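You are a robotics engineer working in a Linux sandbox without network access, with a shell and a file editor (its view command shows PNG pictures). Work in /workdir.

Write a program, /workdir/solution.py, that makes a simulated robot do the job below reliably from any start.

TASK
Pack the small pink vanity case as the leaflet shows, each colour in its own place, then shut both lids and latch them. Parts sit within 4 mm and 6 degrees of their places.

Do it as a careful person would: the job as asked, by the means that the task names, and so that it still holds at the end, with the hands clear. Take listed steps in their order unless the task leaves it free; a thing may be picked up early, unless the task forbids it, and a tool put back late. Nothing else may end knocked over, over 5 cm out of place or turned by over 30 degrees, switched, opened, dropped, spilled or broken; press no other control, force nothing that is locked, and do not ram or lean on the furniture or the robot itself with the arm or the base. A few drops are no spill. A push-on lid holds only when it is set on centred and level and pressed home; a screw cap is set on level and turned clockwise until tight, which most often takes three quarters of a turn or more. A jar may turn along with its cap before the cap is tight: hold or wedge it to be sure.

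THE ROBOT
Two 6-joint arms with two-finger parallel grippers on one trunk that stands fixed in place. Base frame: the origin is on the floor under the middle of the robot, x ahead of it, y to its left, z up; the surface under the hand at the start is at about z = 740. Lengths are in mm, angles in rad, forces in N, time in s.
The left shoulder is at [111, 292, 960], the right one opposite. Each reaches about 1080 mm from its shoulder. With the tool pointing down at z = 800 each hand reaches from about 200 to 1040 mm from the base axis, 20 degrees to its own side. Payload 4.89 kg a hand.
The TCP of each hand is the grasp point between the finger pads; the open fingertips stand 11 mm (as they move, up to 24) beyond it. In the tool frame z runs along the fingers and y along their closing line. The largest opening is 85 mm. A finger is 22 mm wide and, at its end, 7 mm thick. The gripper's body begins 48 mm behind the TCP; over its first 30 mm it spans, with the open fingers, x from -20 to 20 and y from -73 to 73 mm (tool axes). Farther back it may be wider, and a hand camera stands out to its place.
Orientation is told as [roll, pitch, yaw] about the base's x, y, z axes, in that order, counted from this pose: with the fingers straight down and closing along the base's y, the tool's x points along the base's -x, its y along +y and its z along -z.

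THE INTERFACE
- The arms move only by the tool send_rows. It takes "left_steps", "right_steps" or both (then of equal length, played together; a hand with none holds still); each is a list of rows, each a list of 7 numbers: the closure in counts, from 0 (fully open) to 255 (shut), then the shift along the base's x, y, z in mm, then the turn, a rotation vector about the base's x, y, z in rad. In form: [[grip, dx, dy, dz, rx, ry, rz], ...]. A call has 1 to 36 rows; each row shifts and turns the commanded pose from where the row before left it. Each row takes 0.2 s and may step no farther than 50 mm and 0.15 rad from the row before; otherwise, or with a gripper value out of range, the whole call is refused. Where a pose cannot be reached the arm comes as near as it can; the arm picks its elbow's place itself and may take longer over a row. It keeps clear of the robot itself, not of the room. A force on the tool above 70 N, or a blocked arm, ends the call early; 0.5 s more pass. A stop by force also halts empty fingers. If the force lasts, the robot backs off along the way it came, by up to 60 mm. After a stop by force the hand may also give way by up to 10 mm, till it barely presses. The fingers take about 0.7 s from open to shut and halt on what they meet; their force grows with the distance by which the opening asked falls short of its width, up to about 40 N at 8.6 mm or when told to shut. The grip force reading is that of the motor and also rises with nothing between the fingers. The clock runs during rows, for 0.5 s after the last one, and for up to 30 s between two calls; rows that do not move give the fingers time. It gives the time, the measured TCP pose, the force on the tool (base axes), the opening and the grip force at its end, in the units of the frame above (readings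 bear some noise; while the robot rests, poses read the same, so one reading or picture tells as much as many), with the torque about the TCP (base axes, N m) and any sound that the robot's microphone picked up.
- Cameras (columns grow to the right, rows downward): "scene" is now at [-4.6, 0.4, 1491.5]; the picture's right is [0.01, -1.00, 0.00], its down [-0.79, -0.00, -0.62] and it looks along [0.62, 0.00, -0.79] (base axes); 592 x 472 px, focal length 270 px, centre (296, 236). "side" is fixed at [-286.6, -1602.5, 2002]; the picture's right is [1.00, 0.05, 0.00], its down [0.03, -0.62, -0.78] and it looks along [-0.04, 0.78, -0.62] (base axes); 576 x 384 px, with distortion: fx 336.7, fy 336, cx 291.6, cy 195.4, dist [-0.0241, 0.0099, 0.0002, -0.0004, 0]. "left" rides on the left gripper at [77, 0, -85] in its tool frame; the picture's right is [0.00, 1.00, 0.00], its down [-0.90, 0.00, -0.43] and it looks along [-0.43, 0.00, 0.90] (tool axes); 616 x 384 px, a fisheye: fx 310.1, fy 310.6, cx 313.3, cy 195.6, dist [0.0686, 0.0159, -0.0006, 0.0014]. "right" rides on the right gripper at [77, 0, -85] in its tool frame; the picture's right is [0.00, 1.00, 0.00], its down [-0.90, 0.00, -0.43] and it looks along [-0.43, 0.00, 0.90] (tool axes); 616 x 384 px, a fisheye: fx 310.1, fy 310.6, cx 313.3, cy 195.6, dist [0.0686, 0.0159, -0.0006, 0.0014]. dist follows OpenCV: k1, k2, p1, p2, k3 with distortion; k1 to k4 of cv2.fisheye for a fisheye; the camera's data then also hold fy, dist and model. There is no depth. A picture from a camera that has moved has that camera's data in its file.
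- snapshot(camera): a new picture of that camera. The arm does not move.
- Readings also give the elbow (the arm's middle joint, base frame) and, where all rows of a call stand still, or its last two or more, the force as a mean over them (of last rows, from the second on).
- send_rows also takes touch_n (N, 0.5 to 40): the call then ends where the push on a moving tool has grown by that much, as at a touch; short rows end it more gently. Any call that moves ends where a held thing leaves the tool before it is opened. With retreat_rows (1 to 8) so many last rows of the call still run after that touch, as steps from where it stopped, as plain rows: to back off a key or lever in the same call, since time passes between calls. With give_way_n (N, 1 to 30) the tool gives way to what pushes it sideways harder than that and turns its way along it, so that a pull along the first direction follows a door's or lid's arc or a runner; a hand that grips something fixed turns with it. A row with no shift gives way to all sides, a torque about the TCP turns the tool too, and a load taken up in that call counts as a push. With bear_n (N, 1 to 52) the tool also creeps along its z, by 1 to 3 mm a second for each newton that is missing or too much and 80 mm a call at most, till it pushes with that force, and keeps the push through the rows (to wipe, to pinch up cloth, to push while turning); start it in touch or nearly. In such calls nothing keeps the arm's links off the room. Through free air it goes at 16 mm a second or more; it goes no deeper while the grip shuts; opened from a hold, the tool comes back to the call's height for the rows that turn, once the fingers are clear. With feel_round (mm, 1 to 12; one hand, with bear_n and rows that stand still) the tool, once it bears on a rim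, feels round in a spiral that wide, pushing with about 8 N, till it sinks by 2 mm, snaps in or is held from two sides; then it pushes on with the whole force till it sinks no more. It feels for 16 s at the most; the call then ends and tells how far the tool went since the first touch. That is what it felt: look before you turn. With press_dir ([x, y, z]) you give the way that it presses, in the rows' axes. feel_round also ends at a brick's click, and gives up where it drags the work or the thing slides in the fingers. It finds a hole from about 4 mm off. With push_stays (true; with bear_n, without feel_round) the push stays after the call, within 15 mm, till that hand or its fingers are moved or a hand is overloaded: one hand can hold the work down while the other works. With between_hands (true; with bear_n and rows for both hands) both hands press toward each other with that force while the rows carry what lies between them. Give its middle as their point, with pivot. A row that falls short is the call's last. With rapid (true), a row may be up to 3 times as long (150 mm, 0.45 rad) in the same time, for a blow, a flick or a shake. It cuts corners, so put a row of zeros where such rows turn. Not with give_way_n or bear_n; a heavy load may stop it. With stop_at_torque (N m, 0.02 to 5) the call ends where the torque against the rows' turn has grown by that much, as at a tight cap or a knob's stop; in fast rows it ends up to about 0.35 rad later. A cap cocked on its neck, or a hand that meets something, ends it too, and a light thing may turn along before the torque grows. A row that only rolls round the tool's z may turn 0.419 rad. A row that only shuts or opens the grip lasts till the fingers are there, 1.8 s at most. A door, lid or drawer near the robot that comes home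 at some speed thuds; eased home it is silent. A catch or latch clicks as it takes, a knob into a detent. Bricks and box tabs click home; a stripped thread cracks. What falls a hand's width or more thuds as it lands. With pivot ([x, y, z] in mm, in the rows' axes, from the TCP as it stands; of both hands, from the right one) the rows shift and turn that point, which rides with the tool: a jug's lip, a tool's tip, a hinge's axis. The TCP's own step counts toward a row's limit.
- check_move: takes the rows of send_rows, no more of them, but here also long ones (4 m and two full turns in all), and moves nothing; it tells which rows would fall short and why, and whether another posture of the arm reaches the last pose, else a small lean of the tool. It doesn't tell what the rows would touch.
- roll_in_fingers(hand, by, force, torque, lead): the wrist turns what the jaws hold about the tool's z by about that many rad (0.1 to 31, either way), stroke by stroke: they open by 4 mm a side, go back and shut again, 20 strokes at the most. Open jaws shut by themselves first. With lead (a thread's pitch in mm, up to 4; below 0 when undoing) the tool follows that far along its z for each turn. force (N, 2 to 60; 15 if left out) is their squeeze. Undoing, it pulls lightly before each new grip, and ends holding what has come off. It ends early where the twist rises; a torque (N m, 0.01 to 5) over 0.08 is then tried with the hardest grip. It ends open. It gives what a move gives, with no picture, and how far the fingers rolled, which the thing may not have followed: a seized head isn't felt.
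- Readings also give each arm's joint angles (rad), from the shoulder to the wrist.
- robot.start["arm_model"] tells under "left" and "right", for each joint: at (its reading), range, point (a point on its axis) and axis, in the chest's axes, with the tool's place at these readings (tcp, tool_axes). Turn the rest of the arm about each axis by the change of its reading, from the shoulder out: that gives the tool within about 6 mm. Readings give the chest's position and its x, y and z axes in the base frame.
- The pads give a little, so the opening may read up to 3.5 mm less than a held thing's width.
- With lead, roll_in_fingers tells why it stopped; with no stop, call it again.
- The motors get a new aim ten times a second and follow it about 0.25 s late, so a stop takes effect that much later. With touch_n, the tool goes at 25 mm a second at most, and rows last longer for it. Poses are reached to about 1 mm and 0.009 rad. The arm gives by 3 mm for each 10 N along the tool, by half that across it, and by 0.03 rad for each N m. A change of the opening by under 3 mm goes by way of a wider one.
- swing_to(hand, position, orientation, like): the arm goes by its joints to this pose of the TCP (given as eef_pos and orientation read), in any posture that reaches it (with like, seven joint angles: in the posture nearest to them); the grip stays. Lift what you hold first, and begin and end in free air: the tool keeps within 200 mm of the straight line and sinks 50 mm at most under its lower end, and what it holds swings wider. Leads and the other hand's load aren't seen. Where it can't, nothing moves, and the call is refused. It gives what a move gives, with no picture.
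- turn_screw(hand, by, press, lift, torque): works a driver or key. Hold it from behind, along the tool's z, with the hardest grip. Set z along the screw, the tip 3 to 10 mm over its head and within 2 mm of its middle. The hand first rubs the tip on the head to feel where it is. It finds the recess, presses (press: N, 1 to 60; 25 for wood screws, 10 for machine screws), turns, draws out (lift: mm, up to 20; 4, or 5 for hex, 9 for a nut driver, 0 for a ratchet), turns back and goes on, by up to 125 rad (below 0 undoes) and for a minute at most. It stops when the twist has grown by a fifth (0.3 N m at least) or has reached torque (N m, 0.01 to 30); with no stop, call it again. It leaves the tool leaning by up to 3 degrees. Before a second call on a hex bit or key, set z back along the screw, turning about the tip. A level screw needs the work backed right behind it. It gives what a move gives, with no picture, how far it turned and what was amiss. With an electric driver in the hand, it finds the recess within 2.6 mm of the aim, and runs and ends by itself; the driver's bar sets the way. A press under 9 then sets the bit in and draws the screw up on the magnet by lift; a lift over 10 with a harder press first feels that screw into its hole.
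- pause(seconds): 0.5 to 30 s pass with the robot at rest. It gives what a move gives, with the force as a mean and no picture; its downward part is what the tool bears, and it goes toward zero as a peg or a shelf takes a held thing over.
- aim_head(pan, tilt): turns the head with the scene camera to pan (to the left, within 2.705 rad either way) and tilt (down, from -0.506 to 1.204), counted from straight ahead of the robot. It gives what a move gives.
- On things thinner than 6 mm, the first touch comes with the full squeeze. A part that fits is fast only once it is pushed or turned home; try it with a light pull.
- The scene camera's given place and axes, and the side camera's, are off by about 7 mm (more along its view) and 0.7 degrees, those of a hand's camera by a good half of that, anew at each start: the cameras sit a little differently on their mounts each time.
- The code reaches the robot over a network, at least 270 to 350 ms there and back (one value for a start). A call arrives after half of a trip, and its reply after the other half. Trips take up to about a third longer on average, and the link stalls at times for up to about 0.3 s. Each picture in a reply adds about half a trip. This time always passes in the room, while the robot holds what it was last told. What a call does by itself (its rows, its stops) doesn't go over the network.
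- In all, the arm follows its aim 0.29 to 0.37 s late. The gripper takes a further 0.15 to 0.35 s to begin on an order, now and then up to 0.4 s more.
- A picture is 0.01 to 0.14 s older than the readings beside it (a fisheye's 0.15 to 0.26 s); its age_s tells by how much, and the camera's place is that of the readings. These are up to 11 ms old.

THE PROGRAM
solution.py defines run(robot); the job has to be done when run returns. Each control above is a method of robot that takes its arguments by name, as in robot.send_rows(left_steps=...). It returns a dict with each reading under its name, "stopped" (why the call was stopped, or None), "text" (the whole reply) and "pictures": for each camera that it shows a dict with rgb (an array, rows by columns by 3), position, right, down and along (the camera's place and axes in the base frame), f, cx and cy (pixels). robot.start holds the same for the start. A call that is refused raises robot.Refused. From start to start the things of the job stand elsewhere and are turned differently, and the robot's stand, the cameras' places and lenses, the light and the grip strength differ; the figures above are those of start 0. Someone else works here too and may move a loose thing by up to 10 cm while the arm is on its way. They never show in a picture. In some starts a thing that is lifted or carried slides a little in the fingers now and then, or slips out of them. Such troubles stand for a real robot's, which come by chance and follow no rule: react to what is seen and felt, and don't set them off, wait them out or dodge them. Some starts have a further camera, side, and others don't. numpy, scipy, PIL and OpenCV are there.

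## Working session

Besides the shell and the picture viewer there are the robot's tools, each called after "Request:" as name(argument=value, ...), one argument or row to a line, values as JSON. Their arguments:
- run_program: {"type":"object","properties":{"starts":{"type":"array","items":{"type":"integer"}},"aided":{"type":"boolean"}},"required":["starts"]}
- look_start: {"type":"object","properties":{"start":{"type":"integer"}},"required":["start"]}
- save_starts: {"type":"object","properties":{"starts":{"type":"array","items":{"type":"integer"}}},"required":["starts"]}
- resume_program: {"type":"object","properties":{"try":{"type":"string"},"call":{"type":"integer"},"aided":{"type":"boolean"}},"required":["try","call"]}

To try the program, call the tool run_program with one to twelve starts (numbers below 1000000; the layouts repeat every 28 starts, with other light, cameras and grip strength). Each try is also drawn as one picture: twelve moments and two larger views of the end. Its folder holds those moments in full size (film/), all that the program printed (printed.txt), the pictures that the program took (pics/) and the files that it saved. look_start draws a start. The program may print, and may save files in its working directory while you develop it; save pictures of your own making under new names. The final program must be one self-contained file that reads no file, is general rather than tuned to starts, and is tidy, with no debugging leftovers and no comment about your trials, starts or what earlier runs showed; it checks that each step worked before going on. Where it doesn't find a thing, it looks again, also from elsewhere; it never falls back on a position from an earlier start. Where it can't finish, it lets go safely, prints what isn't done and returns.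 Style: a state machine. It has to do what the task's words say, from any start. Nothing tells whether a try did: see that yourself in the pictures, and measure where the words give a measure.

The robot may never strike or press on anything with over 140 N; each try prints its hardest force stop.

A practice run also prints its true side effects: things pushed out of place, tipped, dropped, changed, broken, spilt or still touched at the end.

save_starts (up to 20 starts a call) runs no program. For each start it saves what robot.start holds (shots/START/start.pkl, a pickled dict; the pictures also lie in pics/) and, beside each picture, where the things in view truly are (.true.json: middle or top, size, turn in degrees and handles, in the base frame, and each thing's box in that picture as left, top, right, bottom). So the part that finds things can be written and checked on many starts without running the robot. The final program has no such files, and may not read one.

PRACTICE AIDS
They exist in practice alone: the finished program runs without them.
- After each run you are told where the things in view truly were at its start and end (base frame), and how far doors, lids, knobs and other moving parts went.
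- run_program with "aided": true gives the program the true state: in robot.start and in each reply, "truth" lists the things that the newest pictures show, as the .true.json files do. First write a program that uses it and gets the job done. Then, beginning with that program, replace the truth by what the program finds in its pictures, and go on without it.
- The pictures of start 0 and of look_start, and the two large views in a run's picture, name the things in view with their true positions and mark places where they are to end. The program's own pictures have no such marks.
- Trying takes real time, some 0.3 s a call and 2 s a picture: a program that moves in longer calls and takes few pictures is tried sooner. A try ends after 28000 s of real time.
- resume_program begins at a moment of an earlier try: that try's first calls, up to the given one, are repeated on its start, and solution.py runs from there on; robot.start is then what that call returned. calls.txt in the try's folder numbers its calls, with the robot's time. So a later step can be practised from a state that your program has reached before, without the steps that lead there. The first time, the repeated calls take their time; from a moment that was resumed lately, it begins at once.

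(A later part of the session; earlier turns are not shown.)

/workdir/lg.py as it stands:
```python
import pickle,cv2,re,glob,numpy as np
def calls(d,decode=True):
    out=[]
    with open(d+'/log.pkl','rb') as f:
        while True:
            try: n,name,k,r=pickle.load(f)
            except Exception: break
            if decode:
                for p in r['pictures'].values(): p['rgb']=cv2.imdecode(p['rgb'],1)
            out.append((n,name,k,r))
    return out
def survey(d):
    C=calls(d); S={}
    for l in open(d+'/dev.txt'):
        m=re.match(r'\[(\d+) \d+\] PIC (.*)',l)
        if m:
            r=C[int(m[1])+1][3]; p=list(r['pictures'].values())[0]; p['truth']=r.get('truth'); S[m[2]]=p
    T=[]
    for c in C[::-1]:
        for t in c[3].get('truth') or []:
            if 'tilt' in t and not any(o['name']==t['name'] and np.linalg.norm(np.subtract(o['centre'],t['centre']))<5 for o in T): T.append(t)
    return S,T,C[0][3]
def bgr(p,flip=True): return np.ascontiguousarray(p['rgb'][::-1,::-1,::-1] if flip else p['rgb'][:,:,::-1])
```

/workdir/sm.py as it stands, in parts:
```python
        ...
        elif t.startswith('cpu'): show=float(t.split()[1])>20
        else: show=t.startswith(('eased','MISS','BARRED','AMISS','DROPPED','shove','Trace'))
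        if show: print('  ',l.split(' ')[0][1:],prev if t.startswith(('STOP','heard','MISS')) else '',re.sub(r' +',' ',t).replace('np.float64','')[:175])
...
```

Request:
run_program(
  starts=[50,51,52,53,54,55,56,57,58,59,60,61],
  aided=true,
)

```text
start 50: the program ran to its end; ended at 1275 s after 576 calls; force stops 0; side effects: none; picture: runs/019_start50/film.png
truly, at the start (base frame, mm): case divider middle [696.0, -267.0, 776.0], turned -90.0 degrees; case divider middle [734.0, -267.0, 776.0], turned -90.0 degrees; matte lip colour middle [415.0, 122.0, 782.0], turned 3.0 degrees; matte lip colour middle [452.0, 296.0, 782.0], turned -91.0 degrees; matte lip colour middle [621.0, 445.0, 782.0], turned -100.0 degrees; matte lip colour middle [503.0, 592.0, 776.0], turned -131.0 degrees; nail lacquer middle [800.0, 367.0, 776.0], turned 170.0 degrees; nail lacquer middle [382.0, 179.0, 776.0], turned -119.0 degrees; nail lacquer middle [432.0, 440.0, 782.0], turned 103.0 degrees; skin tint middle [453.0, 368.0, 782.0], turned 29.0 degrees; skin tint middle [439.0, 568.0, 776.0], turned 30.0 degrees; small lift-out tray middle [541.0, -316.0, 766.0], turned 162.0 degrees; wispy lash box middle [738.0, 502.0, 756.0], turned -121.0 degrees; cotton pad box middle [693.0, 396.0, 756.0], turned -90.0 degrees; brow palette middle [683.0, 285.0, 756.0], turned 15.0 degrees; hoop earring box middle [569.0, 290.0, 756.0], turned 95.0 degrees
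truly, at the end (base frame, mm): case divider middle [623.0, 55.0, 781.0], turned -90.0 degrees; case divider middle [543.0, 54.0, 781.0], turned -90.0 degrees; matte lip colour middle [665.0, 118.0, 787.0], turned 94.0 degrees; matte lip colour middle [664.0, 77.0, 787.0], turned -54.0 degrees; matte lip colour middle [664.0, 35.0, 787.0], turned -114.0 degrees; matte lip colour middle [665.0, -7.0, 787.0], turned 110.0 degrees; nail lacquer middle [582.0, 112.0, 787.0], turned -101.0 degrees; nail lacquer middle [583.0, -1.0, 787.0], turned -16.0 degrees; skin tint middle [502.0, 96.0, 787.0], turned 104.0 degrees; small lift-out tray middle [583.0, 57.0, 849.0], turned -90.0 degrees; wispy lash box middle [638.0, 98.0, 842.0], turned -90.0 degrees; cotton pad box middle [525.0, 13.0, 842.0], turned -90.0 degrees; brow palette middle [525.0, 99.0, 842.0], turned 90.0 degrees; hoop earring box middle [640.0, 14.0, 842.0], turned 90.0 degrees; vanity case front latch middle [508.0, 19.0, 908.0], turned to 120.0 degrees (shut 0.0, open 120.0); vanity case handle lid middle [583.0, -1.0, 871.0], turned to -0.0 degrees (shut 0.0, open 135.0)
truly, parts that move: vanity case front latch turns from 0 (shut) to 120 (open) degrees: 120 at the start, 120 to 120 on the way, 120 at the end; vanity case handle lid turns from 0 (shut) to 135 (open) degrees: -0 at the start, -0 to -0 on the way, -0 at the end
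Not done: back latch, front latch

start 51: the program ran to its end; ended at 936 s after 405 calls; force stops 0; side effects: none; picture: runs/019_start51/film.png
truly, at the start (base frame, mm): case divider middle [546.0, -367.0, 776.0], turned -90.0 degrees; case divider middle [584.0, -367.0, 776.0], turned -90.0 degrees; matte lip colour middle [319.0, 468.0, 776.0], turned 136.0 degrees; matte lip colour middle [353.0, 185.0, 782.0], turned 2.0 degrees; matte lip colour middle [473.0, 364.0, 782.0], turned 175.0 degrees; matte lip colour middle [549.0, 352.0, 782.0], turned -131.0 degrees; nail lacquer middle [460.0, 457.0, 776.0], turned -39.0 degrees; nail lacquer middle [268.0, 152.0, 782.0], turned -59.0 degrees; nail lacquer middle [585.0, 151.0, 782.0], turned 148.0 degrees; skin tint middle [573.0, 445.0, 776.0], turned -176.0 degrees; skin tint middle [392.0, 474.0, 776.0], turned -64.0 degrees; small lift-out tray middle [381.0, -446.0, 766.0], turned -76.0 degrees; wispy lash box middle [647.0, 319.0, 753.0], turned 91.0 degrees; cotton pad box middle [543.0, 296.0, 756.0], turned -90.0 degrees; brow palette middle [543.0, 219.0, 756.0], turned -90.0 degrees; hoop earring box middle [426.0, 258.0, 756.0], turned 126.0 degrees
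truly, at the end (base frame, mm): case divider middle [393.0, -45.0, 781.0], turned 90.0 degrees; case divider middle [473.0, -44.0, 781.0], turned 90.0 degrees; matte lip colour middle [513.0, 18.0, 787.0], turned -28.0 degrees; matte lip colour middle [514.0, -24.0, 787.0], turned 97.0 degrees; matte lip colour middle [514.0, -66.0, 787.0], turned 161.0 degrees; matte lip colour middle [514.0, -109.0, 787.0], turned 124.0 degrees; nail lacquer middle [433.0, 12.0, 787.0], turned 21.0 degrees; nail lacquer middle [433.0, -46.0, 787.0], turned -88.0 degrees; nail lacquer middle [432.0, -100.0, 787.0], turned -136.0 degrees; skin tint middle [352.0, -6.0, 787.0], turned 169.0 degrees; skin tint middle [351.0, -85.0, 787.0], turned -96.0 degrees; small lift-out tray middle [434.0, -45.0, 849.0], turned 90.0 degrees; wispy lash box middle [491.0, -3.0, 842.0], turned 90.0 degrees; cotton pad box middle [375.0, -87.0, 842.0], turned -90.0 degrees; brow palette middle [375.0, -3.0, 842.0], turned -90.0 degrees; hoop earring box middle [491.0, -88.0, 842.0], turned 90.0 degrees
The case is packed, shut and latched.

start 52: the program ran to its end; ended at 709 s after 323 calls; force stops 0; side effects: none; picture: runs/019_start52/film.png
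truly, at the start (base frame, mm): case divider middle [746.0, -367.0, 776.0], turned -90.0 degrees; case divider middle [784.0, -367.0, 776.0], turned -90.0 degrees; matte lip colour middle [452.0, 294.0, 776.0], turned 40.0 degrees; matte lip colour middle [446.0, 204.0, 776.0], turned 124.0 degrees; matte lip colour middle [444.0, 11.0, 776.0], turned 175.0 degrees; matte lip colour middle [512.0, 484.0, 776.0], turned 20.0 degrees; nail lacquer middle [836.0, 218.0, 776.0], turned 177.0 degrees; nail lacquer middle [646.0, 446.0, 776.0], turned -84.0 degrees; nail lacquer middle [730.0, 162.0, 782.0], turned 75.0 degrees; skin tint middle [553.0, 475.0, 758.0], turned -13.0 degrees; skin tint middle [801.0, 365.0, 782.0], turned -140.0 degrees; small lift-out tray middle [582.0, -454.0, 766.0], turned -92.0 degrees; wispy lash box middle [756.0, 471.0, 750.0], turned 11.0 degrees; cotton pad box middle [743.0, 296.0, 756.0], turned -90.0 degrees; brow palette middle [483.0, 117.0, 756.0], turned 176.0 degrees; hoop earring box middle [600.0, 195.0, 756.0], turned -124.0 degrees
truly, at the end (base frame, mm): case divider middle [673.0, -44.0, 781.0], turned 90.0 degrees; case divider middle [593.0, -46.0, 781.0], turned 90.0 degrees; matte lip colour middle [713.0, 17.0, 787.0], turned 131.0 degrees; matte lip colour middle [713.0, -24.0, 787.0], turned 139.0 degrees; matte lip colour middle [713.0, -66.0, 787.0], turned -149.0 degrees; matte lip colour middle [715.0, -109.0, 787.0], turned -100.0 degrees; nail lacquer middle [632.0, 12.0, 787.0], turned -93.0 degrees; nail lacquer middle [633.0, -45.0, 787.0], turned -100.0 degrees; nail lacquer middle [633.0, -100.0, 787.0], turned 89.0 degrees; skin tint middle [553.0, -5.0, 787.0], turned -16.0 degrees; skin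 tint middle [692.0, 96.0, 764.0], turned -56.0 degrees; small lift-out tray middle [582.0, -454.0, 766.0], turned -92.0 degrees; wispy lash box middle [756.0, 471.0, 750.0], turned 11.0 degrees; cotton pad box middle [743.0, 296.0, 756.0], turned -90.0 degrees; brow palette middle [483.0, 117.0, 756.0], turned 176.0 degrees; hoop earring box middle [573.0, 295.0, 756.0], turned -90.0 degrees
truly, parts that move: vanity case plain lid turns from 0 (shut) to 135 (open) degrees: 135 at the start, 135 to 135 on the way, 135 at the end; vanity case handle lid turns from 0 (shut) to 135 (open) degrees: 135 at the start, 135 to 135 on the way, 135 at the end; vanity case front latch turns from 0 (shut) to 120 (open) degrees: 120 at the start, 120 to 120 on the way, 120 at the end
Not done: brown skin tint, tray, green box, lemon box, lilac box, white box, left lid, right lid, back latch, front latch

start 53: the program ran to its end; ended at 842 s after 367 calls; force stops 0; side effects: none; picture: runs/019_start53/film.png
truly, at the start (base frame, mm): case divider middle [596.0, -267.0, 776.0], turned -90.0 degrees; case divider middle [634.0, -267.0, 776.0], turned -90.0 degrees; matte lip colour middle [296.0, 305.0, 776.0], turned 99.0 degrees; matte lip colour middle [322.0, 565.0, 776.0], turned 63.0 degrees; matte lip colour middle [331.0, 92.0, 782.0], turned 88.0 degrees; matte lip colour middle [520.0, 574.0, 776.0], turned -125.0 degrees; nail lacquer middle [405.0, 496.0, 782.0], turned 2.0 degrees; nail lacquer middle [337.0, 215.0, 782.0], turned -62.0 degrees; nail lacquer middle [642.0, 263.0, 782.0], turned -134.0 degrees; skin tint middle [445.0, 558.0, 776.0], turned 128.0 degrees; skin tint middle [631.0, 321.0, 782.0], turned 92.0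 degrees; small lift-out tray middle [434.0, -360.0, 766.0], turned 117.0 degrees; wispy lash box middle [617.0, 518.0, 755.0], turned 174.0 degrees; cotton pad box middle [544.0, 450.0, 756.0], turned 1.0 degrees; brow palette middle [638.0, 393.0, 756.0], turned -88.0 degrees; hoop earring box middle [483.0, 321.0, 756.0], turned -90.0 degrees
truly, at the end (base frame, mm): case divider middle [523.0, 55.0, 781.0], turned -90.0 degrees; case divider middle [443.0, 55.0, 781.0], turned -90.0 degrees; matte lip colour middle [565.0, 117.0, 787.0], turned -51.0 degrees; matte lip colour middle [565.0, 76.0, 787.0], turned 4.0 degrees; matte lip colour middle [564.0, 35.0, 787.0], turned 88.0 degrees; matte lip colour middle [565.0, -7.0, 787.0], turned 115.0 degrees; nail lacquer middle [484.0, 112.0, 787.0], turned 63.0 degrees; nail lacquer middle [483.0, 55.0, 787.0], turned -78.0 degrees; nail lacquer middle [484.0, 0.0, 787.0], turned 136.0 degrees; skin tint middle [402.0, 95.0, 787.0], turned 83.0 degrees; skin tint middle [402.0, 16.0, 787.0], turned 76.0 degrees; small lift-out tray middle [483.0, 56.0, 849.0], turned -90.0 degrees; wispy lash box middle [542.0, 97.0, 842.0], turned 90.0 degrees; cotton pad box middle [426.0, 13.0, 842.0], turned -90.0 degrees; brow palette middle [425.0, 97.0, 842.0], turned -90.0 degrees; hoop earring box middle [540.0, 12.0, 842.0], turned -90.0 degrees
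The case is packed, shut and latched.

start 54: the program ran to its end; ended at 1067 s after 483 calls; force stops 0; side effects: none; picture: runs/019_start54/film.png
truly, at the start (base frame, mm): case divider middle [596.0, -367.0, 776.0], turned -90.0 degrees; case divider middle [634.0, -367.0, 776.0], turned -90.0 degrees; matte lip colour middle [506.0, 479.0, 776.0], turned -100.0 degrees; matte lip colour middle [354.0, 226.0, 782.0], turned 18.0 degrees; matte lip colour middle [384.0, 171.0, 782.0], turned -62.0 degrees; matte lip colour middle [406.0, 444.0, 776.0], turned 139.0 degrees; nail lacquer middle [321.0, 471.0, 776.0], turned -15.0 degrees; nail lacquer middle [476.0, 232.0, 782.0], turned 95.0 degrees; nail lacquer middle [709.0, 273.0, 776.0], turned -25.0 degrees; skin tint middle [635.0, 103.0, 782.0], turned 175.0 degrees; skin tint middle [327.0, 116.0, 782.0], turned 44.0 degrees; small lift-out tray middle [451.0, -408.0, 766.0], turned -178.0 degrees; wispy lash box middle [718.0, 407.0, 750.0], turned -135.0 degrees; cotton pad box middle [593.0, 296.0, 756.0], turned -90.0 degrees; brow palette middle [580.0, 178.0, 756.0], turned 90.0 degrees; hoop earring box middle [489.0, 379.0, 756.0], turned -19.0 degrees
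truly, at the end (base frame, mm): case divider middle [523.0, -45.0, 781.0], turned -90.0 degrees; case divider middle [443.0, -45.0, 781.0], turned 90.0 degrees; matte lip colour middle [563.0, 19.0, 787.0], turned -40.0 degrees; matte lip colour middle [565.0, -108.0, 787.0], turned 19.0 degrees; nail lacquer middle [483.0, 10.0, 787.0], turned -105.0 degrees; skin tint middle [401.0, -5.0, 787.0], turned 176.0 degrees; small lift-out tray middle [485.0, -44.0, 849.0], turned -91.0 degrees; wispy lash box middle [543.0, -1.0, 842.0], turned -91.0 degrees; cotton pad box middle [426.0, -88.0, 842.0], turned -87.0 degrees; brow palette middle [426.0, -3.0, 842.0], turned 91.0 degrees; hoop earring box middle [543.0, -87.0, 842.0], turned -90.0 degrees; vanity case plain lid middle [483.0, 13.0, 870.0], turned to -0.0 degrees (shut 0.0, open 135.0); vanity case handle lid middle [483.0, -100.0, 871.0], turned to -0.0 degrees (shut 0.0, open 135.0); vanity case front latch middle [408.0, -41.0, 887.0], turned to -0.0 degrees (shut 0.0, open 120.0); vanity case rear latch middle [558.0, -40.0, 887.0], turned to -0.0 degrees (shut 0.0, open 120.0); small vanity case middle [483.0, -45.0, 794.0], turned -90.0 degrees
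truly, parts that move: vanity case plain lid turns from 0 (shut) to 135 (open) degrees: -0 at the start, -0 to -0 on the way, -0 at the end; vanity case handle lid turns from 0 (shut) to 135 (open) degrees: -0 at the start, -0 to -0 on the way, -0 at the end; vanity case front latch turns from 0 (shut) to 120 (open) degrees: -0 at the start, -0 to -0 on the way, -0 at the end; vanity case rear latch turns from 0 (shut) to 120 (open) degrees: -0 at the start, -0 to -0 on the way, -0 at the end
The case is packed, shut and latched.

start 55: the program ran to its end; ended at 1024 s after 423 calls; force stops 0; side effects: none; picture: runs/019_start55/film.png
truly, at the start (base frame, mm): case divider middle [596.0, -367.0, 776.0], turned -90.0 degrees; case divider middle [634.0, -367.0, 776.0], turned -90.0 degrees; matte lip colour middle [559.0, 234.0, 782.0], turned 150.0 degrees; matte lip colour middle [472.0, 228.0, 782.0], turned -125.0 degrees; matte lip colour middle [292.0, 158.0, 776.0], turned 142.0 degrees; matte lip colour middle [407.0, 234.0, 782.0], turned -27.0 degrees; nail lacquer middle [628.0, 98.0, 782.0], turned 109.0 degrees; nail lacquer middle [386.0, 494.0, 776.0], turned -23.0 degrees; nail lacquer middle [298.0, 262.0, 776.0], turned 59.0 degrees; skin tint middle [449.0, 476.0, 776.0], turned -61.0 degrees; skin tint middle [628.0, 199.0, 782.0], turned 151.0 degrees; small lift-out tray middle [427.0, -434.0, 766.0], turned -63.0 degrees; wispy lash box middle [588.0, 458.0, 750.0], turned -171.0 degrees; cotton pad box middle [558.0, 312.0, 756.0], turned -46.0 degrees; brow palette middle [735.0, 315.0, 750.0], turned 24.0 degrees; hoop earring box middle [437.0, 363.0, 756.0], turned 165.0 degrees
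truly, at the end (base frame, mm): case divider middle [523.0, -45.0, 781.0], turned 90.0 degrees; case divider middle [443.0, -45.0, 781.0], turned 90.0 degrees; matte lip colour middle [564.0, -65.0, 787.0], turned 172.0 degrees; matte lip colour middle [564.0, -108.0, 787.0], turned -102.0 degrees; nail lacquer middle [484.0, -44.0, 787.0], turned -53.0 degrees; nail lacquer middle [483.0, -101.0, 787.0], turned -31.0 degrees; skin tint middle [402.0, -5.0, 787.0], turned -91.0 degrees; small lift-out tray middle [483.0, -45.0, 849.0], turned 90.0 degrees; wispy lash box middle [540.0, -1.0, 842.0], turned 90.0 degrees; cotton pad box middle [425.0, -87.0, 842.0], turned -90.0 degrees; brow palette middle [426.0, -2.0, 842.0], turned 90.0 degrees; hoop earring box middle [540.0, -87.0, 842.0], turned 90.0 degrees; vanity case plain lid middle [483.0, 13.0, 870.0], turned to -0.0 degrees (shut 0.0, open 135.0); vanity case handle lid middle [483.0, -101.0, 871.0], turned to -0.0 degrees (shut 0.0, open 135.0); vanity case front latch middle [408.0, -41.0, 887.0], turned to -0.0 degrees (shut 0.0, open 120.0); vanity case rear latch middle [558.0, -41.0, 887.0], turned to -0.0 degrees (shut 0.0, open 120.0)
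truly, parts that move: vanity case plain lid turns from 0 (shut) to 135 (open) degrees: 135 at the start, -0 to 135 on the way, -0 at the end; vanity case handle lid turns from 0 (shut) to 135 (open) degrees: 135 at the start, -0 to 135 on the way, -0 at the end; vanity case rear latch turns from 0 (shut) to 120 (open) degrees: 120 at the start, -0 to 120 on the way, -0 at the end; vanity case front latch turns from 0 (shut) to 120 (open) degrees: 120 at the start, -0 to 120 on the way, -0 at the end
The case is packed, shut and latched.

start 56: the program ran to its end; ended at 893 s after 397 calls; force stops 0; side effects: none; picture: runs/019_start56/film.png
truly, at the start (base frame, mm): case divider middle [646.0, -367.0, 776.0], turned -90.0 degrees; case divider middle [684.0, -367.0, 776.0], turned -90.0 degrees; matte lip colour middle [565.0, 168.0, 782.0], turned -179.0 degrees; matte lip colour middle [520.0, 482.0, 776.0], turned 51.0 degrees; matte lip colour middle [585.0, 230.0, 782.0], turned -17.0 degrees; matte lip colour middle [619.0, 164.0, 782.0], turned 158.0 degrees; nail lacquer middle [365.0, 138.0, 782.0], turned 94.0 degrees; nail lacquer middle [438.0, 164.0, 782.0], turned -16.0 degrees; nail lacquer middle [633.0, 353.0, 782.0], turned -172.0 degrees; skin tint middle [465.0, 287.0, 782.0], turned -5.0 degrees; skin tint middle [496.0, 460.0, 758.0], turned 179.0 degrees; small lift-out tray middle [508.0, -386.0, 766.0], turned 89.0 degrees; wispy lash box middle [827.0, 234.0, 750.0], turned -156.0 degrees; cotton pad box middle [715.0, 236.0, 755.0], turned 83.0 degrees; brow palette middle [421.0, 481.0, 750.0], turned -82.0 degrees; hoop earring box middle [637.0, 434.0, 754.0], turned -153.0 degrees
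truly, at the end (base frame, mm): case divider middle [573.0, -45.0, 781.0], turned 90.0 degrees; case divider middle [493.0, -45.0, 781.0], turned 90.0 degrees; nail lacquer middle [532.0, 11.0, 787.0], turned -160.0 degrees; nail lacquer middle [532.0, -44.0, 787.0], turned 44.0 degrees; nail lacquer middle [533.0, -101.0, 787.0], turned 98.0 degrees; skin tint middle [451.0, -5.0, 787.0], turned -5.0 degrees; skin tint middle [453.0, -84.0, 787.0], turned -150.0 degrees; small lift-out tray middle [533.0, -45.0, 849.0], turned 90.0 degrees; wispy lash box middle [590.0, -4.0, 842.0], turned -90.0 degrees; cotton pad box middle [474.0, -88.0, 842.0], turned 90.0 degrees; brow palette middle [475.0, -3.0, 842.0], turned -90.0 degrees; hoop earring box middle [590.0, -88.0, 842.0], turned -89.0 degrees; vanity case plain lid middle [533.0, 13.0, 870.0], turned to -0.0 degrees (shut 0.0, open 135.0); vanity case handle lid middle [533.0, -101.0, 871.0], turned to -0.0 degrees (shut 0.0, open 135.0); vanity case front latch middle [458.0, -41.0, 887.0], turned to -0.0 degrees (shut 0.0, open 120.0); vanity case rear latch middle [608.0, -41.0, 887.0], turned to -0.0 degrees (shut 0.0, open 120.0)
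truly, parts that move: vanity case plain lid turns from 0 (shut) to 135 (open) degrees: -0 at the start, -0 to -0 on the way, -0 at the end; vanity case handle lid turns from 0 (shut) to 135 (open) degrees: -0 at the start, -0 to -0 on the way, -0 at the end; vanity case front latch turns from 0 (shut) to 120 (open) degrees: -0 at the start, -0 to -0 on the way, -0 at the end; vanity case rear latch turns from 0 (shut) to 120 (open) degrees: -0 at the start, -0 to -0 on the way, -0 at the end
The case is packed, shut and latched.

start 57: the program ran to its end; ended at 949 s after 415 calls; force stops 0; side effects: none; picture: runs/019_start57/film.png
truly, at the start (base frame, mm): case divider middle [596.0, -367.0, 776.0], turned -90.0 degrees; case divider middle [634.0, -367.0, 776.0], turned -90.0 degrees; matte lip colour middle [632.0, 426.0, 776.0], turned -81.0 degrees; matte lip colour middle [475.0, 315.0, 782.0], turned 157.0 degrees; matte lip colour middle [620.0, 273.0, 782.0], turned 59.0 degrees; matte lip colour middle [699.0, 346.0, 751.0], turned 91.0 degrees; nail lacquer middle [536.0, 288.0, 782.0], turned 166.0 degrees; nail lacquer middle [587.0, 326.0, 782.0], turned -65.0 degrees; nail lacquer middle [531.0, 450.0, 776.0], turned 134.0 degrees; skin tint middle [463.0, 459.0, 776.0], turned -150.0 degrees; skin tint middle [320.0, 264.0, 782.0], turned -137.0 degrees; small lift-out tray middle [413.0, -456.0, 766.0], turned -13.0 degrees; wispy lash box middle [348.0, 486.0, 750.0], turned 20.0 degrees; cotton pad box middle [774.0, 222.0, 750.0], turned 83.0 degrees; brow palette middle [593.0, 219.0, 756.0], turned -90.0 degrees; hoop earring box middle [483.0, 221.0, 756.0], turned -90.0 degrees
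truly, at the end (base frame, mm): case divider middle [523.0, -44.0, 781.0], turned 90.0 degrees; case divider middle [443.0, -44.0, 781.0], turned 90.0 degrees; matte lip colour middle [563.0, 19.0, 787.0], turned -6.0 degrees; matte lip colour middle [563.0, -66.0, 787.0], turned 59.0 degrees; matte lip colour middle [563.0, -108.0, 787.0], turned -109.0 degrees; nail lacquer middle [482.0, -101.0, 787.0], turned 29.0 degrees; skin tint middle [402.0, -4.0, 787.0], turned -180.0 degrees; skin tint middle [403.0, -85.0, 787.0], turned -122.0 degrees; small lift-out tray middle [482.0, -44.0, 849.0], turned 90.0 degrees; wispy lash box middle [541.0, -1.0, 842.0], turned -90.0 degrees; cotton pad box middle [423.0, -87.0, 842.0], turned 90.0 degrees; brow palette middle [425.0, -1.0, 842.0], turned -90.0 degrees; hoop earring box middle [540.0, -87.0, 842.0], turned -90.0 degrees; vanity case handle lid middle [483.0, -101.0, 871.0], turned to -0.0 degrees (shut 0.0, open 135.0); vanity case plain lid middle [483.0, 13.0, 870.0], turned to -0.0 degrees (shut 0.0, open 135.0); vanity case front latch middle [408.0, -41.0, 887.0], turned to -0.0 degrees (shut 0.0, open 120.0)
truly, parts that move: vanity case handle lid turns from 0 (shut) to 135 (open) degrees: -0 at the start, -0 to -0 on the way, -0 at the end; vanity case plain lid turns from 0 (shut) to 135 (open) degrees: -0 at the start, -0 to -0 on the way, -0 at the end; vanity case front latch turns from 0 (shut) to 120 (open) degrees: -0 at the start, -0 to -0 on the way, -0 at the end
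The case is packed, shut and latched.

start 58: the program ran to its end; ended at 931 s after 428 calls; force stops 0; side effects: none; picture: runs/019_start58/film.png
truly, at the start (base frame, mm): case divider middle [696.0, -417.0, 776.0], turned -90.0 degrees; case divider middle [734.0, -417.0, 776.0], turned -90.0 degrees; matte lip colour middle [392.0, 208.0, 776.0], turned 172.0 degrees; matte lip colour middle [518.0, 207.0, 782.0], turned -159.0 degrees; matte lip colour middle [431.0, 310.0, 782.0], turned -7.0 degrees; matte lip colour middle [575.0, 402.0, 776.0], turned 176.0 degrees; nail lacquer middle [417.0, 408.0, 776.0], turned 67.0 degrees; nail lacquer middle [747.0, 242.0, 782.0], turned 177.0 degrees; nail lacquer middle [396.0, -20.0, 776.0], turned -10.0 degrees; skin tint middle [819.0, 233.0, 776.0], turned 84.0 degrees; skin tint middle [433.0, 151.0, 782.0], turned -137.0 degrees; small lift-out tray middle [521.0, -458.0, 766.0], turned -180.0 degrees; wispy lash box middle [726.0, 394.0, 753.0], turned -41.0 degrees; cotton pad box middle [668.0, 157.0, 756.0], turned -142.0 degrees; brow palette middle [512.0, 423.0, 750.0], turned 8.0 degrees; hoop earring box middle [562.0, 137.0, 756.0], turned 57.0 degrees
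truly, at the end (base frame, mm): case divider middle [543.0, -94.0, 781.0], turned 90.0 degrees; case divider middle [622.0, -95.0, 781.0], turned 90.0 degrees; matte lip colour middle [665.0, -32.0, 787.0], turned -83.0 degrees; matte lip colour middle [663.0, -115.0, 787.0], turned -8.0 degrees; matte lip colour middle [664.0, -157.0, 787.0], turned 70.0 degrees; nail lacquer middle [582.0, -38.0, 787.0], turned 141.0 degrees; nail lacquer middle [582.0, -151.0, 787.0], turned -70.0 degrees; skin tint middle [502.0, -55.0, 787.0], turned 84.0 degrees; skin tint middle [502.0, -134.0, 787.0], turned -122.0 degrees; small lift-out tray middle [583.0, -96.0, 849.0], turned -90.0 degrees; wispy lash box middle [642.0, -52.0, 842.0], turned -90.0 degrees; cotton pad box middle [523.0, -139.0, 842.0], turned -91.0 degrees; brow palette middle [524.0, -55.0, 842.0], turned -91.0 degrees; hoop earring box middle [639.0, -139.0, 842.0], turned 90.0 degrees; vanity case handle lid middle [583.0, -151.0, 871.0], turned to -0.0 degrees (shut 0.0, open 135.0); vanity case plain lid middle [583.0, -37.0, 870.0], turned to -0.0 degrees (shut 0.0, open 135.0)
truly, parts that move: vanity case handle lid turns from 0 (shut) to 135 (open) degrees: -0 at the start, -0 to -0 on the way, -0 at the end; vanity case plain lid turns from 0 (shut) to 135 (open) degrees: -0 at the start, -0 to -0 on the way, -0 at the end
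The case is packed, shut and latched.

start 59: the program ran to its end; ended at 1058 s after 482 calls; force stops 0; side effects: none; picture: runs/019_start59/film.png
truly, at the start (base frame, mm): case divider middle [696.0, -367.0, 776.0], turned -90.0 degrees; case divider middle [734.0, -367.0, 776.0], turned -90.0 degrees; matte lip colour middle [561.0, 162.0, 782.0], turned 4.0 degrees; matte lip colour middle [394.0, 57.0, 776.0], turned 69.0 degrees; matte lip colour middle [430.0, 16.0, 782.0], turned -67.0 degrees; matte lip colour middle [425.0, 337.0, 782.0], turned 127.0 degrees; nail lacquer middle [424.0, 129.0, 782.0], turned 59.0 degrees; nail lacquer middle [553.0, 461.0, 776.0], turned -16.0 degrees; nail lacquer middle [509.0, 248.0, 782.0], turned -14.0 degrees; skin tint middle [509.0, 375.0, 782.0], turned -16.0 degrees; skin tint middle [586.0, 319.0, 782.0], turned 25.0 degrees; small lift-out tray middle [542.0, -448.0, 766.0], turned 1.0 degrees; wispy lash box middle [745.0, 379.0, 756.0], turned -106.0 degrees; cotton pad box middle [693.0, 296.0, 756.0], turned -90.0 degrees; brow palette middle [726.0, 200.0, 756.0], turned 163.0 degrees; hoop earring box middle [701.0, 467.0, 750.0], turned -71.0 degrees
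truly, at the end (base frame, mm): case divider middle [542.0, -44.0, 781.0], turned 90.0 degrees; matte lip colour middle [664.0, 17.0, 787.0], turned 160.0 degrees; matte lip colour middle [663.0, -24.0, 787.0], turned 99.0 degrees; matte lip colour middle [663.0, -65.0, 787.0], turned -57.0 degrees; nail lacquer middle [583.0, 12.0, 787.0], turned 133.0 degrees; nail lacquer middle [582.0, -46.0, 787.0], turned -31.0 degrees; nail lacquer middle [583.0, -101.0, 787.0], turned -105.0 degrees; skin tint middle [501.0, -5.0, 787.0], turned -32.0 degrees; skin tint middle [501.0, -85.0, 787.0], turned 24.0 degrees; small lift-out tray middle [584.0, -45.0, 849.0], turned 89.0 degrees; wispy lash box middle [641.0, -2.0, 842.0], turned -91.0 degrees; cotton pad box middle [524.0, -87.0, 842.0], turned -90.0 degrees; brow palette middle [525.0, -2.0, 842.0], turned -91.0 degrees; hoop earring box middle [639.0, -88.0, 842.0], turned -90.0 degrees; vanity case plain lid middle [582.0, 12.0, 870.0], turned to -0.0 degrees (shut 0.0, open 135.0); vanity case handle lid middle [582.0, -101.0, 871.0], turned to -0.0 degrees (shut 0.0, open 135.0)
truly, parts that move: vanity case plain lid turns from 0 (shut) to 135 (open) degrees: -0 at the start, -0 to -0 on the way, -0 at the end; vanity case handle lid turns from 0 (shut) to 135 (open) degrees: -0 at the start, -0 to -0 on the way, -0 at the end
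The case is packed, shut and latched.

start 60: the program ran to its end; ended at 1035 s after 479 calls; force stops 0; side effects: none; picture: runs/019_start60/film.png
truly, at the start (base frame, mm): case divider middle [546.0, -367.0, 776.0], turned -90.0 degrees; case divider middle [584.0, -367.0, 776.0], turned -90.0 degrees; matte lip colour middle [245.0, 177.0, 776.0], turned 171.0 degrees; matte lip colour middle [272.0, 111.0, 782.0], turned 116.0 degrees; matte lip colour middle [333.0, 205.0, 782.0], turned -69.0 degrees; matte lip colour middle [241.0, 400.0, 776.0], turned -115.0 degrees; nail lacquer middle [603.0, 470.0, 776.0], turned 123.0 degrees; nail lacquer middle [597.0, 118.0, 782.0], turned 7.0 degrees; nail lacquer middle [358.0, 262.0, 782.0], turned -54.0 degrees; skin tint middle [659.0, 198.0, 776.0], turned 26.0 degrees; skin tint middle [451.0, 184.0, 782.0], turned 175.0 degrees; small lift-out tray middle [381.0, -334.0, 766.0], turned -177.0 degrees; wispy lash box middle [449.0, 451.0, 753.0], turned -169.0 degrees; cotton pad box middle [567.0, 293.0, 756.0], turned -36.0 degrees; brow palette middle [323.0, 413.0, 755.0], turned -104.0 degrees; hoop earring box middle [435.0, 254.0, 756.0], turned -5.0 degrees
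truly, at the end (base frame, mm): case divider middle [472.0, -43.0, 781.0], turned 89.0 degrees; case divider middle [393.0, -44.0, 781.0], turned 90.0 degrees; matte lip colour middle [513.0, 18.0, 787.0], turned 49.0 degrees; matte lip colour middle [514.0, -24.0, 787.0], turned 100.0 degrees; matte lip colour middle [513.0, -66.0, 787.0], turned -9.0 degrees; nail lacquer middle [433.0, 12.0, 787.0], turned -164.0 degrees; nail lacquer middle [433.0, -43.0, 787.0], turned 22.0 degrees; nail lacquer middle [431.0, -100.0, 787.0], turned -144.0 degrees; skin tint middle [352.0, -4.0, 787.0], turned 44.0 degrees; skin tint middle [351.0, -84.0, 787.0], turned 86.0 degrees; small lift-out tray middle [434.0, -45.0, 849.0], turned -91.0 degrees; wispy lash box middle [491.0, -2.0, 842.0], turned 90.0 degrees; cotton pad box middle [374.0, -87.0, 842.0], turned 89.0 degrees; brow palette middle [376.0, -3.0, 842.0], turned -90.0 degrees; hoop earring box middle [488.0, -89.0, 842.0], turned 89.0 degrees; vanity case plain lid middle [433.0, 14.0, 870.0], turned to -0.0 degrees (shut 0.0, open 135.0)
truly, parts that move: vanity case handle lid turns from 0 (shut) to 135 (open) degrees: 135 at the start, -0 to 135 on the way, -0 at the end; vanity case rear latch turns from 0 (shut) to 120 (open) degrees: 120 at the start, -0 to 120 on the way, -0 at the end; vanity case plain lid turns from 0 (shut) to 135 (open) degrees: 135 at the start, -0 to 135 on the way, -0 at the end; vanity case front latch turns from 0 (shut) to 120 (open) degrees: 120 at the start, -0 to 120 on the way, -0 at the end
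The case is packed, shut and latched.

start 61: the program ran to its end; ended at 848 s after 377 calls; force stops 0; side effects: none; picture: runs/019_start61/film.png
truly, at the start (base frame, mm): case divider middle [646.0, -467.0, 776.0], turned -90.0 degrees; case divider middle [684.0, -467.0, 776.0], turned -90.0 degrees; matte lip colour middle [341.0, 218.0, 776.0], turned 51.0 degrees; matte lip colour middle [519.0, 261.0, 782.0], turned -91.0 degrees; matte lip colour middle [496.0, 370.0, 776.0], turned -24.0 degrees; matte lip colour middle [694.0, 354.0, 751.0], turned -1.0 degrees; nail lacquer middle [729.0, 190.0, 776.0], turned 172.0 degrees; nail lacquer middle [373.0, 323.0, 776.0], turned 155.0 degrees; nail lacquer middle [369.0, 53.0, 782.0], turned -2.0 degrees; skin tint middle [388.0, 399.0, 776.0], turned 117.0 degrees; skin tint middle [798.0, 180.0, 776.0], turned -50.0 degrees; small lift-out tray middle [488.0, -467.0, 766.0], turned -90.0 degrees; wispy lash box middle [612.0, 307.0, 756.0], turned -56.0 degrees; cotton pad box middle [619.0, 210.0, 756.0], turned 100.0 degrees; brow palette middle [598.0, 117.0, 756.0], turned 89.0 degrees; hoop earring box middle [474.0, 117.0, 756.0], turned 168.0 degrees
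truly, at the end (base frame, mm): case divider middle [573.0, -145.0, 781.0], turned -90.0 degrees; case divider middle [493.0, -146.0, 781.0], turned 90.0 degrees; matte lip colour middle [614.0, -125.0, 787.0], turned -91.0 degrees; matte lip colour middle [613.0, -208.0, 787.0], turned 123.0 degrees; nail lacquer middle [533.0, -202.0, 787.0], turned -48.0 degrees; skin tint middle [452.0, -106.0, 787.0], turned 102.0 degrees; small lift-out tray middle [533.0, -145.0, 849.0], turned -90.0 degrees; wispy lash box middle [590.0, -104.0, 842.0], turned -90.0 degrees; cotton pad box middle [475.0, -188.0, 842.0], turned 90.0 degrees; brow palette middle [475.0, -103.0, 842.0], turned 90.0 degrees; hoop earring box middle [589.0, -188.0, 842.0], turned -90.0 degrees; vanity case plain lid middle [533.0, -87.0, 870.0], turned to -0.0 degrees (shut 0.0, open 135.0); vanity case handle lid middle [533.0, -201.0, 871.0], turned to -0.0 degrees (shut 0.0, open 135.0); vanity case front latch middle [458.0, -141.0, 887.0], turned to -0.0 degrees (shut 0.0, open 120.0); vanity case rear latch middle [608.0, -141.0, 887.0], turned to -0.0 degrees (shut 0.0, open 120.0); small vanity case middle [533.0, -145.0, 794.0], turned -90.0 degrees
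truly, parts that move: vanity case plain lid turns from 0 (shut) to 135 (open) degrees: -0 at the start, -0 to -0 on the way, -0 at the end; vanity case handle lid turns from 0 (shut) to 135 (open) degrees: -0 at the start, -0 to -0 on the way, -0 at the end; vanity case front latch turns from 0 (shut) to 120 (open) degrees: -0 at the start, -0 to -0 on the way, -0 at the end; vanity case rear latch turns from 0 (shut) to 120 (open) degrees: -0 at the start, -0 to -0 on the way, -0 at the end
The case is packed, shut and latched.
```

```bash
cd /workdir && sed -i "s/'eased','MISS'/'REACH','MISS'/" sm.py && python sm.py 019 | cut -c1-150 | grep -v -e ' ends ' -e 'heard: thud' | head -150
```

```text
# 019_start50 L22 [575 1271] Not done: back latch, front latch
   25  cpu 23.0
   42  found back divider at [ 111.2 -321.8 781.6] ERR [-1.8 0.2 5.6] tilt 2.2/2 dyaw -0.4 0.67
   52  held front divider at [-39.4 -1.3 888.9] ERR [0.6 0.7 0.9] tilt 4.2/3 dyaw -0.5 [-0.21 0. 4.83] 70.63 2.70
   52  == carry front divider
   89  hover purple lip colour at [ 40. 390.1 779.9] ERR [ 2. 0.1 -2.1] tilt 0.2/0 dyaw 0.0 0.29 [ 0.33 0.1 -3.47]
   89  == search purple lip colour
   101  found purple lip colour at [ 39.7 390.1 783.4] ERR [1.7 0.1 1.4] tilt 0.2/0 dyaw 0.0 0.44
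   126 lift STOP stopped in row 8 (left hand): the held thing left the tool; the commanded pose is now the measu
   127  == recover pink lip colour
   127  DROPPED pink lip colour [-130.4 240.8 915.9]
   128  == search pink lip colour
   140  found pink lip colour at [-128.5 241.1 782.7] ERR [1.5 0.1 0.7] tilt 0.1/0 dyaw 0.0 0.42
   255 lift STOP stopped in row 8 (left hand): the held thing left the tool; the commanded pose is now the measu
   256  == recover cream skin tint
   256  DROPPED cream skin tint [-127.9 312.7 918.3]
   257  == search cream skin tint
   269  found cream skin tint at [-130. 312.4 782.3] ERR [ 2. -0.6 0.3] tilt 0.0/0 dyaw 0.0 0.50
   276 carry STOP stopped in row 9 (left hand): the held thing left the tool; the commanded pose is now the measu
   276  == recover cream skin tint
   276  DROPPED cream skin tint [-102.2 156.3 1040.7]
   277  == search cream skin tint
   289  found cream skin tint at [-113.2 247.1 762.8] ERR [ 1.8 0.1 -1.2] tilt 89.8/90 dyaw 0.0 0.52
   319  == recover cream skin tint
   319  DROPPED cream skin tint [-28.5 374.7 800.7]
   320 recover STOP stopped in row 3 (left hand): the held thing left the tool; the commanded pose is now the measu
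   320  == search cream skin tint
   332  found cream skin tint at [-40.4 375.3 764.2] ERR [2.6 0.3 1.2] tilt 91.3/90 dyaw 0.0 0.48
   342  held cream skin tint at [-76.8 41.1 894.8] ERR [ 1.2 -0.9 -1.2] tilt 0.2/4 dyaw 0.0 [0.1 0. 7.6] -0.22 23.30
   342  == carry cream skin tint
   346  held cream skin tint at [-80.4 38.7 902.8] ERR [-0.4 -0.3 -0.2] tilt 4.7/4 dyaw 0.0 [ 0.51 -0. -1.33] -81.18 23.30
   346  == carry cream skin tint
   440  == inspect lilac box
   446  AMISS green box at [ 57.6 45.7 842.2] ERR [ 0.6 -0.3 0.2] tilt 1.1/0 dyaw 0.2 0.73
   446  AMISS lilac box at [-57.1 45.8 842. ] ERR [-0.1 -0.2 0. ] tilt 0.7/0 dyaw 0.2 0.78
   446  sits white box at [-58.6 -38.7 842.3] ERR [-0.6 0.3 0.3] tilt 0.0/0 dyaw 0.4 0.85 [-0.86 3.94 0. ] 3
   446  AMISS white box at [-58.6 -38.7 842.6] ERR [-0.6 0.3 0.6] tilt 2.3/0 dyaw 0.2 0.85
   503  == make_room lemon box
   503  shove lemon box 50 [-0.09 1. 0. ] -0.70 3.93 56.77
   508  == search lemon box
   520  found lemon box at [-22. 277.3 756.5] ERR [2. 0.3 0.5] tilt 0.6/0 dyaw -0.2 0.63
   565  latch [ 74.4 14.2 914.6] False
   569  latch [ 75.2 14.8 914.4] False
   573  latch [ 74.8 14. 914.7] False
   574  == give_up lemon box
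   boxes tr[-0.1,-0.3] wh[-0.6,0.6]/[-0.0,1.0] gr[-2.2,0.8]/[-3.0,0.0] li[-0.8,1.5]/[-0.0,1.0] le[-0.8,1.1]/[-1.0,2.0]
# 019_start51 L23 [404 933] The case is packed, shut and latched.
   25  found pink lip colour at [290.9 102.5 756.4] ERR [ 174.9 -294.5 -25.6] tilt 82.1/0 dyaw 0.0 0.22
   132  == make_room pink lip colour
   132  == search pink lip colour
   144  found pink lip colour at [-79.7 229.9 782.8] ERR [ 0.3 -0.1 0.8] tilt 0.1/0 dyaw 0.0 0.35
   150  found inside pink lip colour at [ 46.5 -61.5 772.5] ERR [-34.5 2.5 -14.5] tilt 89.6/0 dyaw 0.0 0.34
   217  seat [0. 0. 0.] [-0.2 0.3 5.6]
   328 approach STOP stopped in row 20 (left hand): the force on the tool changed by as much as was asked; the comma
   329  == search white box
   341  found white box at [ 73.2 404.7 755.8] ERR [ 0.2 -0.3 -0.2] tilt 0.4/0 dyaw -0.2 0.74
   boxes tr[-0.2,-0.5] gr[0.2,-0.6]/[0.0,-1.0] le[0.3,-0.4]/[0.0,-0.0] wh[-0.3,0.6]/[-0.0,1.0] li[-0.4,-0.3]/[-0.0,-1.0]
# 019_start52 L24 [322 706] Not done: brown skin tint, tray, green box, lemon box, lilac box, white box, left lid, right lid, back latch, front latch
   215 carry STOP stopped in row 14 (left hand): the held thing left the tool; the commanded pose is now the meas
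   215  == recover brown skin tint
   215  DROPPED brown skin tint [ -9.3 88.2 1039.7]
   216  == search brown skin tint
   228  found lemon box at [-42.7 241.6 755.6] ERR [-0.7 -0.4 -0.4] tilt 0.3/0 dyaw 0.1 0.83
   228  found brown skin tint at [ 57.2 141.9 763.8] ERR [-1.8 0.9 -0.2] tilt 90.4/90 dyaw 0.0 0.57
   246  == make_room brown skin tint
   261  == make_room brown skin tint
   261  == search brown skin tint
   273  found brown skin tint at [ 57.5 142.3 764.5] ERR [-1.5 1.3 0.5] tilt 90.9/90 dyaw 0.0 0.58
   273  == make_room brown skin tint
   273  == search brown skin tint
   285  found brown skin tint at [ 57.4 142.6 764.6] ERR [-1.6 1.6 0.6] tilt 91.6/90 dyaw 0.0 0.62
   285  == make_room brown skin tint
   285  == search brown skin tint
   297  found brown skin tint at [ 57.3 142. 763.8] ERR [-1.7 1. -0.2] tilt 92.5/90 dyaw 0.0 0.61
   297  == make_room brown skin tint
   297  == search brown skin tint
   309  found brown skin tint at [ 57.3 141.9 764. ] ERR [-1.7 0.9 0. ] tilt 91.2/90 dyaw 0.0 0.59
   309  == make_room brown skin tint
   309  == search brown skin tint
   321  found brown skin tint at [ 57.5 142.4 764.7] ERR [-1.5 1.4 0.7] tilt 90.9/90 dyaw 0.0 0.57
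   321  == make_room brown skin tint
   321  == search brown skin tint
   321  == give_up brown skin tint
   boxes 
# 019_start53 L25 [366 838] The case is packed, shut and latched.
   boxes tr[0.2,-0.2] li[0.2,-0.6]/[-0.0,-1.0] gr[1.4,-0.7]/[1.0,-1.0] wh[1.0,-0.3]/[1.0,-0.0] le[-0.8,-0.8]/[-1.0,-0.0]
# 019_start54 L26 [482 1064] The case is packed, shut and latched.
   25  cpu 21.2
   42  found back divider at [ 110. -322.1 780. ] ERR [-3. -0.1 4. ] tilt 1.9/2 dyaw -0.4 0.59
   61  == inspect front divider
   79  held back divider at [ 41.4 -0.1 893.1] ERR [0.4 0.9 2.1] tilt 8.7/1 dyaw -0.5 [-0.78 0. 1.28] 144.13 2.80
   79  == carry back divider
   85  seat [0. 0. 0.] [-0. -0.7 8.4]
   91  hover back divider at [ 108.7 -319.6 778. ] ERR [-2.3 1.4 2. ] tilt 3.5/2 dyaw 0.3 0.28 [-1.25 2.43 -1.96]
   91  == search back divider
   97  found back divider at [ 108.9 -321.2 776. ] ERR [-2.1 -0.2 -0. ] tilt 6.9/2 dyaw -0.2 0.67
   238  seat [0. 0. 0.] [-0.7 -0.2 14. ]
   290  sits front divider at [-43.9 -1.4 781. ] ERR [-3.9 -1.4 -0. ] tilt 0.0/0 dyaw -0.2 0.70 [-1.43 3.9 -0. ] 3
   314 approach STOP stopped in row 20 (left hand): the force on the tool changed by as much as was asked; the comma
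   318  == search white box
   330  found white box at [ 59.1 333.8 756.7] ERR [ 1.1 -0.2 0.7] tilt 0.9/0 dyaw -0.5 0.69
   410  AMISS white box at [-57.2 -46.3 843.1] ERR [-0.2 -0.3 1.1] tilt 3.5/0 dyaw 0.3 0.81
   436  sits lilac box at [-55.1 45.8 842.3] ERR [-0.1 -0.2 0.3] tilt 0.0/0 dyaw 0.2 0.82 [2.59 3.18 0. ] 3
   436  AMISS lilac box at [-55. 45.8 842.8] ERR [-0. -0.2 0.8] tilt 0.9/0 dyaw 0.1 0.82
   440 approach STOP stopped in row 12 (left hand): the force on the tool changed by as much as was asked; the comma
   boxes tr[-1.0,-0.0] wh[0.8,-1.1]/[1.0,-0.0] gr[1.9,0.8]/[2.0,0.0] le[2.4,-0.3]/[2.0,1.0] li[0.8,-0.8]/[1.0,-1.0]
# 019_start55 L27 [422 1020] The case is packed, shut and latched.
   25  found teal nail lacquer at [155.9 122.7 779.9] ERR [ 10.9 -20.3 -2.1] tilt 0.0/0 dyaw 0.0 0.41
   173  hover teal nail lacquer at [155. 124. 778.8] ERR [ 10. -19. -3.2] tilt 0.0/0 dyaw 0.0 0.20 [-0.96 1.27 -1.08]
   173  == search teal nail lacquer
   185  found teal nail lacquer at [130.6 125.5 754. ] ERR [129.6 124.5 -33. ] tilt 92.1/0 dyaw 0.0 0.45
   202  == make_room teal nail lacquer
   217  == make_room teal nail lacquer
   217  == search teal nail lacquer
   217  cpu 20.1
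   229  found teal nail lacquer at [129.9 130.3 752.6] ERR [128.9 129.3 -34.4] tilt 91.8/0 dyaw 0.0 0.43
   229  == make_room teal nail lacquer
   229  == search teal nail lacquer
   241  found teal nail lacquer at [146.2 141.2 780.4] ERR [145.2 140.2 -6.6] tilt 0.1/0 dyaw 0.0 0.51
   boxes tr[-0.2,0.3] wh[-0.3,0.4]/[-0.0,1.0] le[-0.2,0.2]/[-1.0,1.0] li[0.5,0.8]/[1.0,0.0] gr[-0.6,0.9]/[-1.0,0.0]
# 019_start56 L0 [396 890] The case is packed, shut and latched.
   25  cpu 22.6
   237  held brown skin tint at [-85.8 -40.9 902.9] ERR [-1.8 0.1 0.9] tilt 7.0/8 dyaw 0.0 [-4.67 0. 1.98] -116.11 23.10
   237  == carry brown skin tint
   298 lift STOP stopped in row 8 (left hand): the held thing left the tool; the commanded pose is now the measu
   299  == recover lilac box
   299  DROPPED lilac box [-110.2 526.5 872.8]
   300  == search lilac box
   312  found lilac box at [-111.7 528.3 749. ] ERR [ 1.3 0.3 -1. ] tilt 1.2/0 dyaw -0.5 0.81
   boxes tr[-0.0,-0.2] wh[-0.5,-0.7]/[-1.0,-0.0] li[-0.2,-1.2]/[-0.0,-1.0] gr[0.4,-1.6]/[-1.0,-2.0] le[-0.0,-0.8]/[-1.0,-0.0]
# 019_start57 L1 [414 946] The case is packed, shut and latched.
   283 approach STOP stopped in row 21 (left hand): the force on the tool changed by as much as was asked; the comma
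   284  == search lilac box
   296  found lilac box at [ 93.2 203.4 755.8] ERR [-0.8 -0.6 -0.2] tilt 0.6/0 dyaw 0.5 0.67
   352  == make_room lilac box
   352  shove lilac box 85 [-0.69 0.73 0. ] -0.70 3.93 68.71
   357  == search lilac box
   369  found lilac box at [ 56.4 256.2 755.3] ERR [-0.6 -0.8 -0.7] tilt 0.6/0 dyaw 0.5 0.69
   boxes tr[-0.4,0.9] wh[-1.9,0.6]/[-2.0,1.0] gr[0.5,0.3]/[0.0,0.0] le[-0.4,0.1]/[-1.0,1.0] li[-0.1,0.7]/[-0.0,0.0]
# 019_start58 L2 [427 928] The case is packed, shut and latched.
   42  found front divider at [ 111.1 -322.2 781.1] ERR [-1.9 -0.2 5.1] tilt 2.2/2 dyaw -0.3 0.51
   253  AMISS back divider at [ 38.8 -3.9 775.7] ERR [-1.2 -4.9 -5.3] tilt 0.2/0 dyaw -0.3 0.59
   382  AMISS green box at [ 58.3 38.9 841.6] ERR [ 0.3 -0.1 -0.4] tilt 0.1/0 dyaw -0.0 0.70
   boxes tr[0.6,0.3] gr[1.3,0.2]/[1.0,0.0] li[-0.8,-2.9]/[-1.0,-3.0] wh[-2.0,-1.4]/[-2.0,-1.0] le[-1.1,-1.8]/[-1.0,-1.0]
# 019_start59 L3 [481 1054] The case is packed, shut and latched.
   25  cpu 21.3
   42  found back divider at [ 115.9 -321.8 777.3] ERR [2.9 0.2 1.3] tilt 1.2/2 dyaw -0.2 0.72
   42  found tray at [ -38.4 -402.5 765.7] ERR [ 2.6 0.5 -0.3] tilt 0.4/0 dyaw -0.3 0.91
   52  held front divider at [-39.9 0.2 886.7] ERR [ 1.1 1.2 -4.3] tilt 5.0/2 dyaw 0.3 [ 0.1 -0. 7.4] -90.08 2.70
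   52  == carry front divider
```

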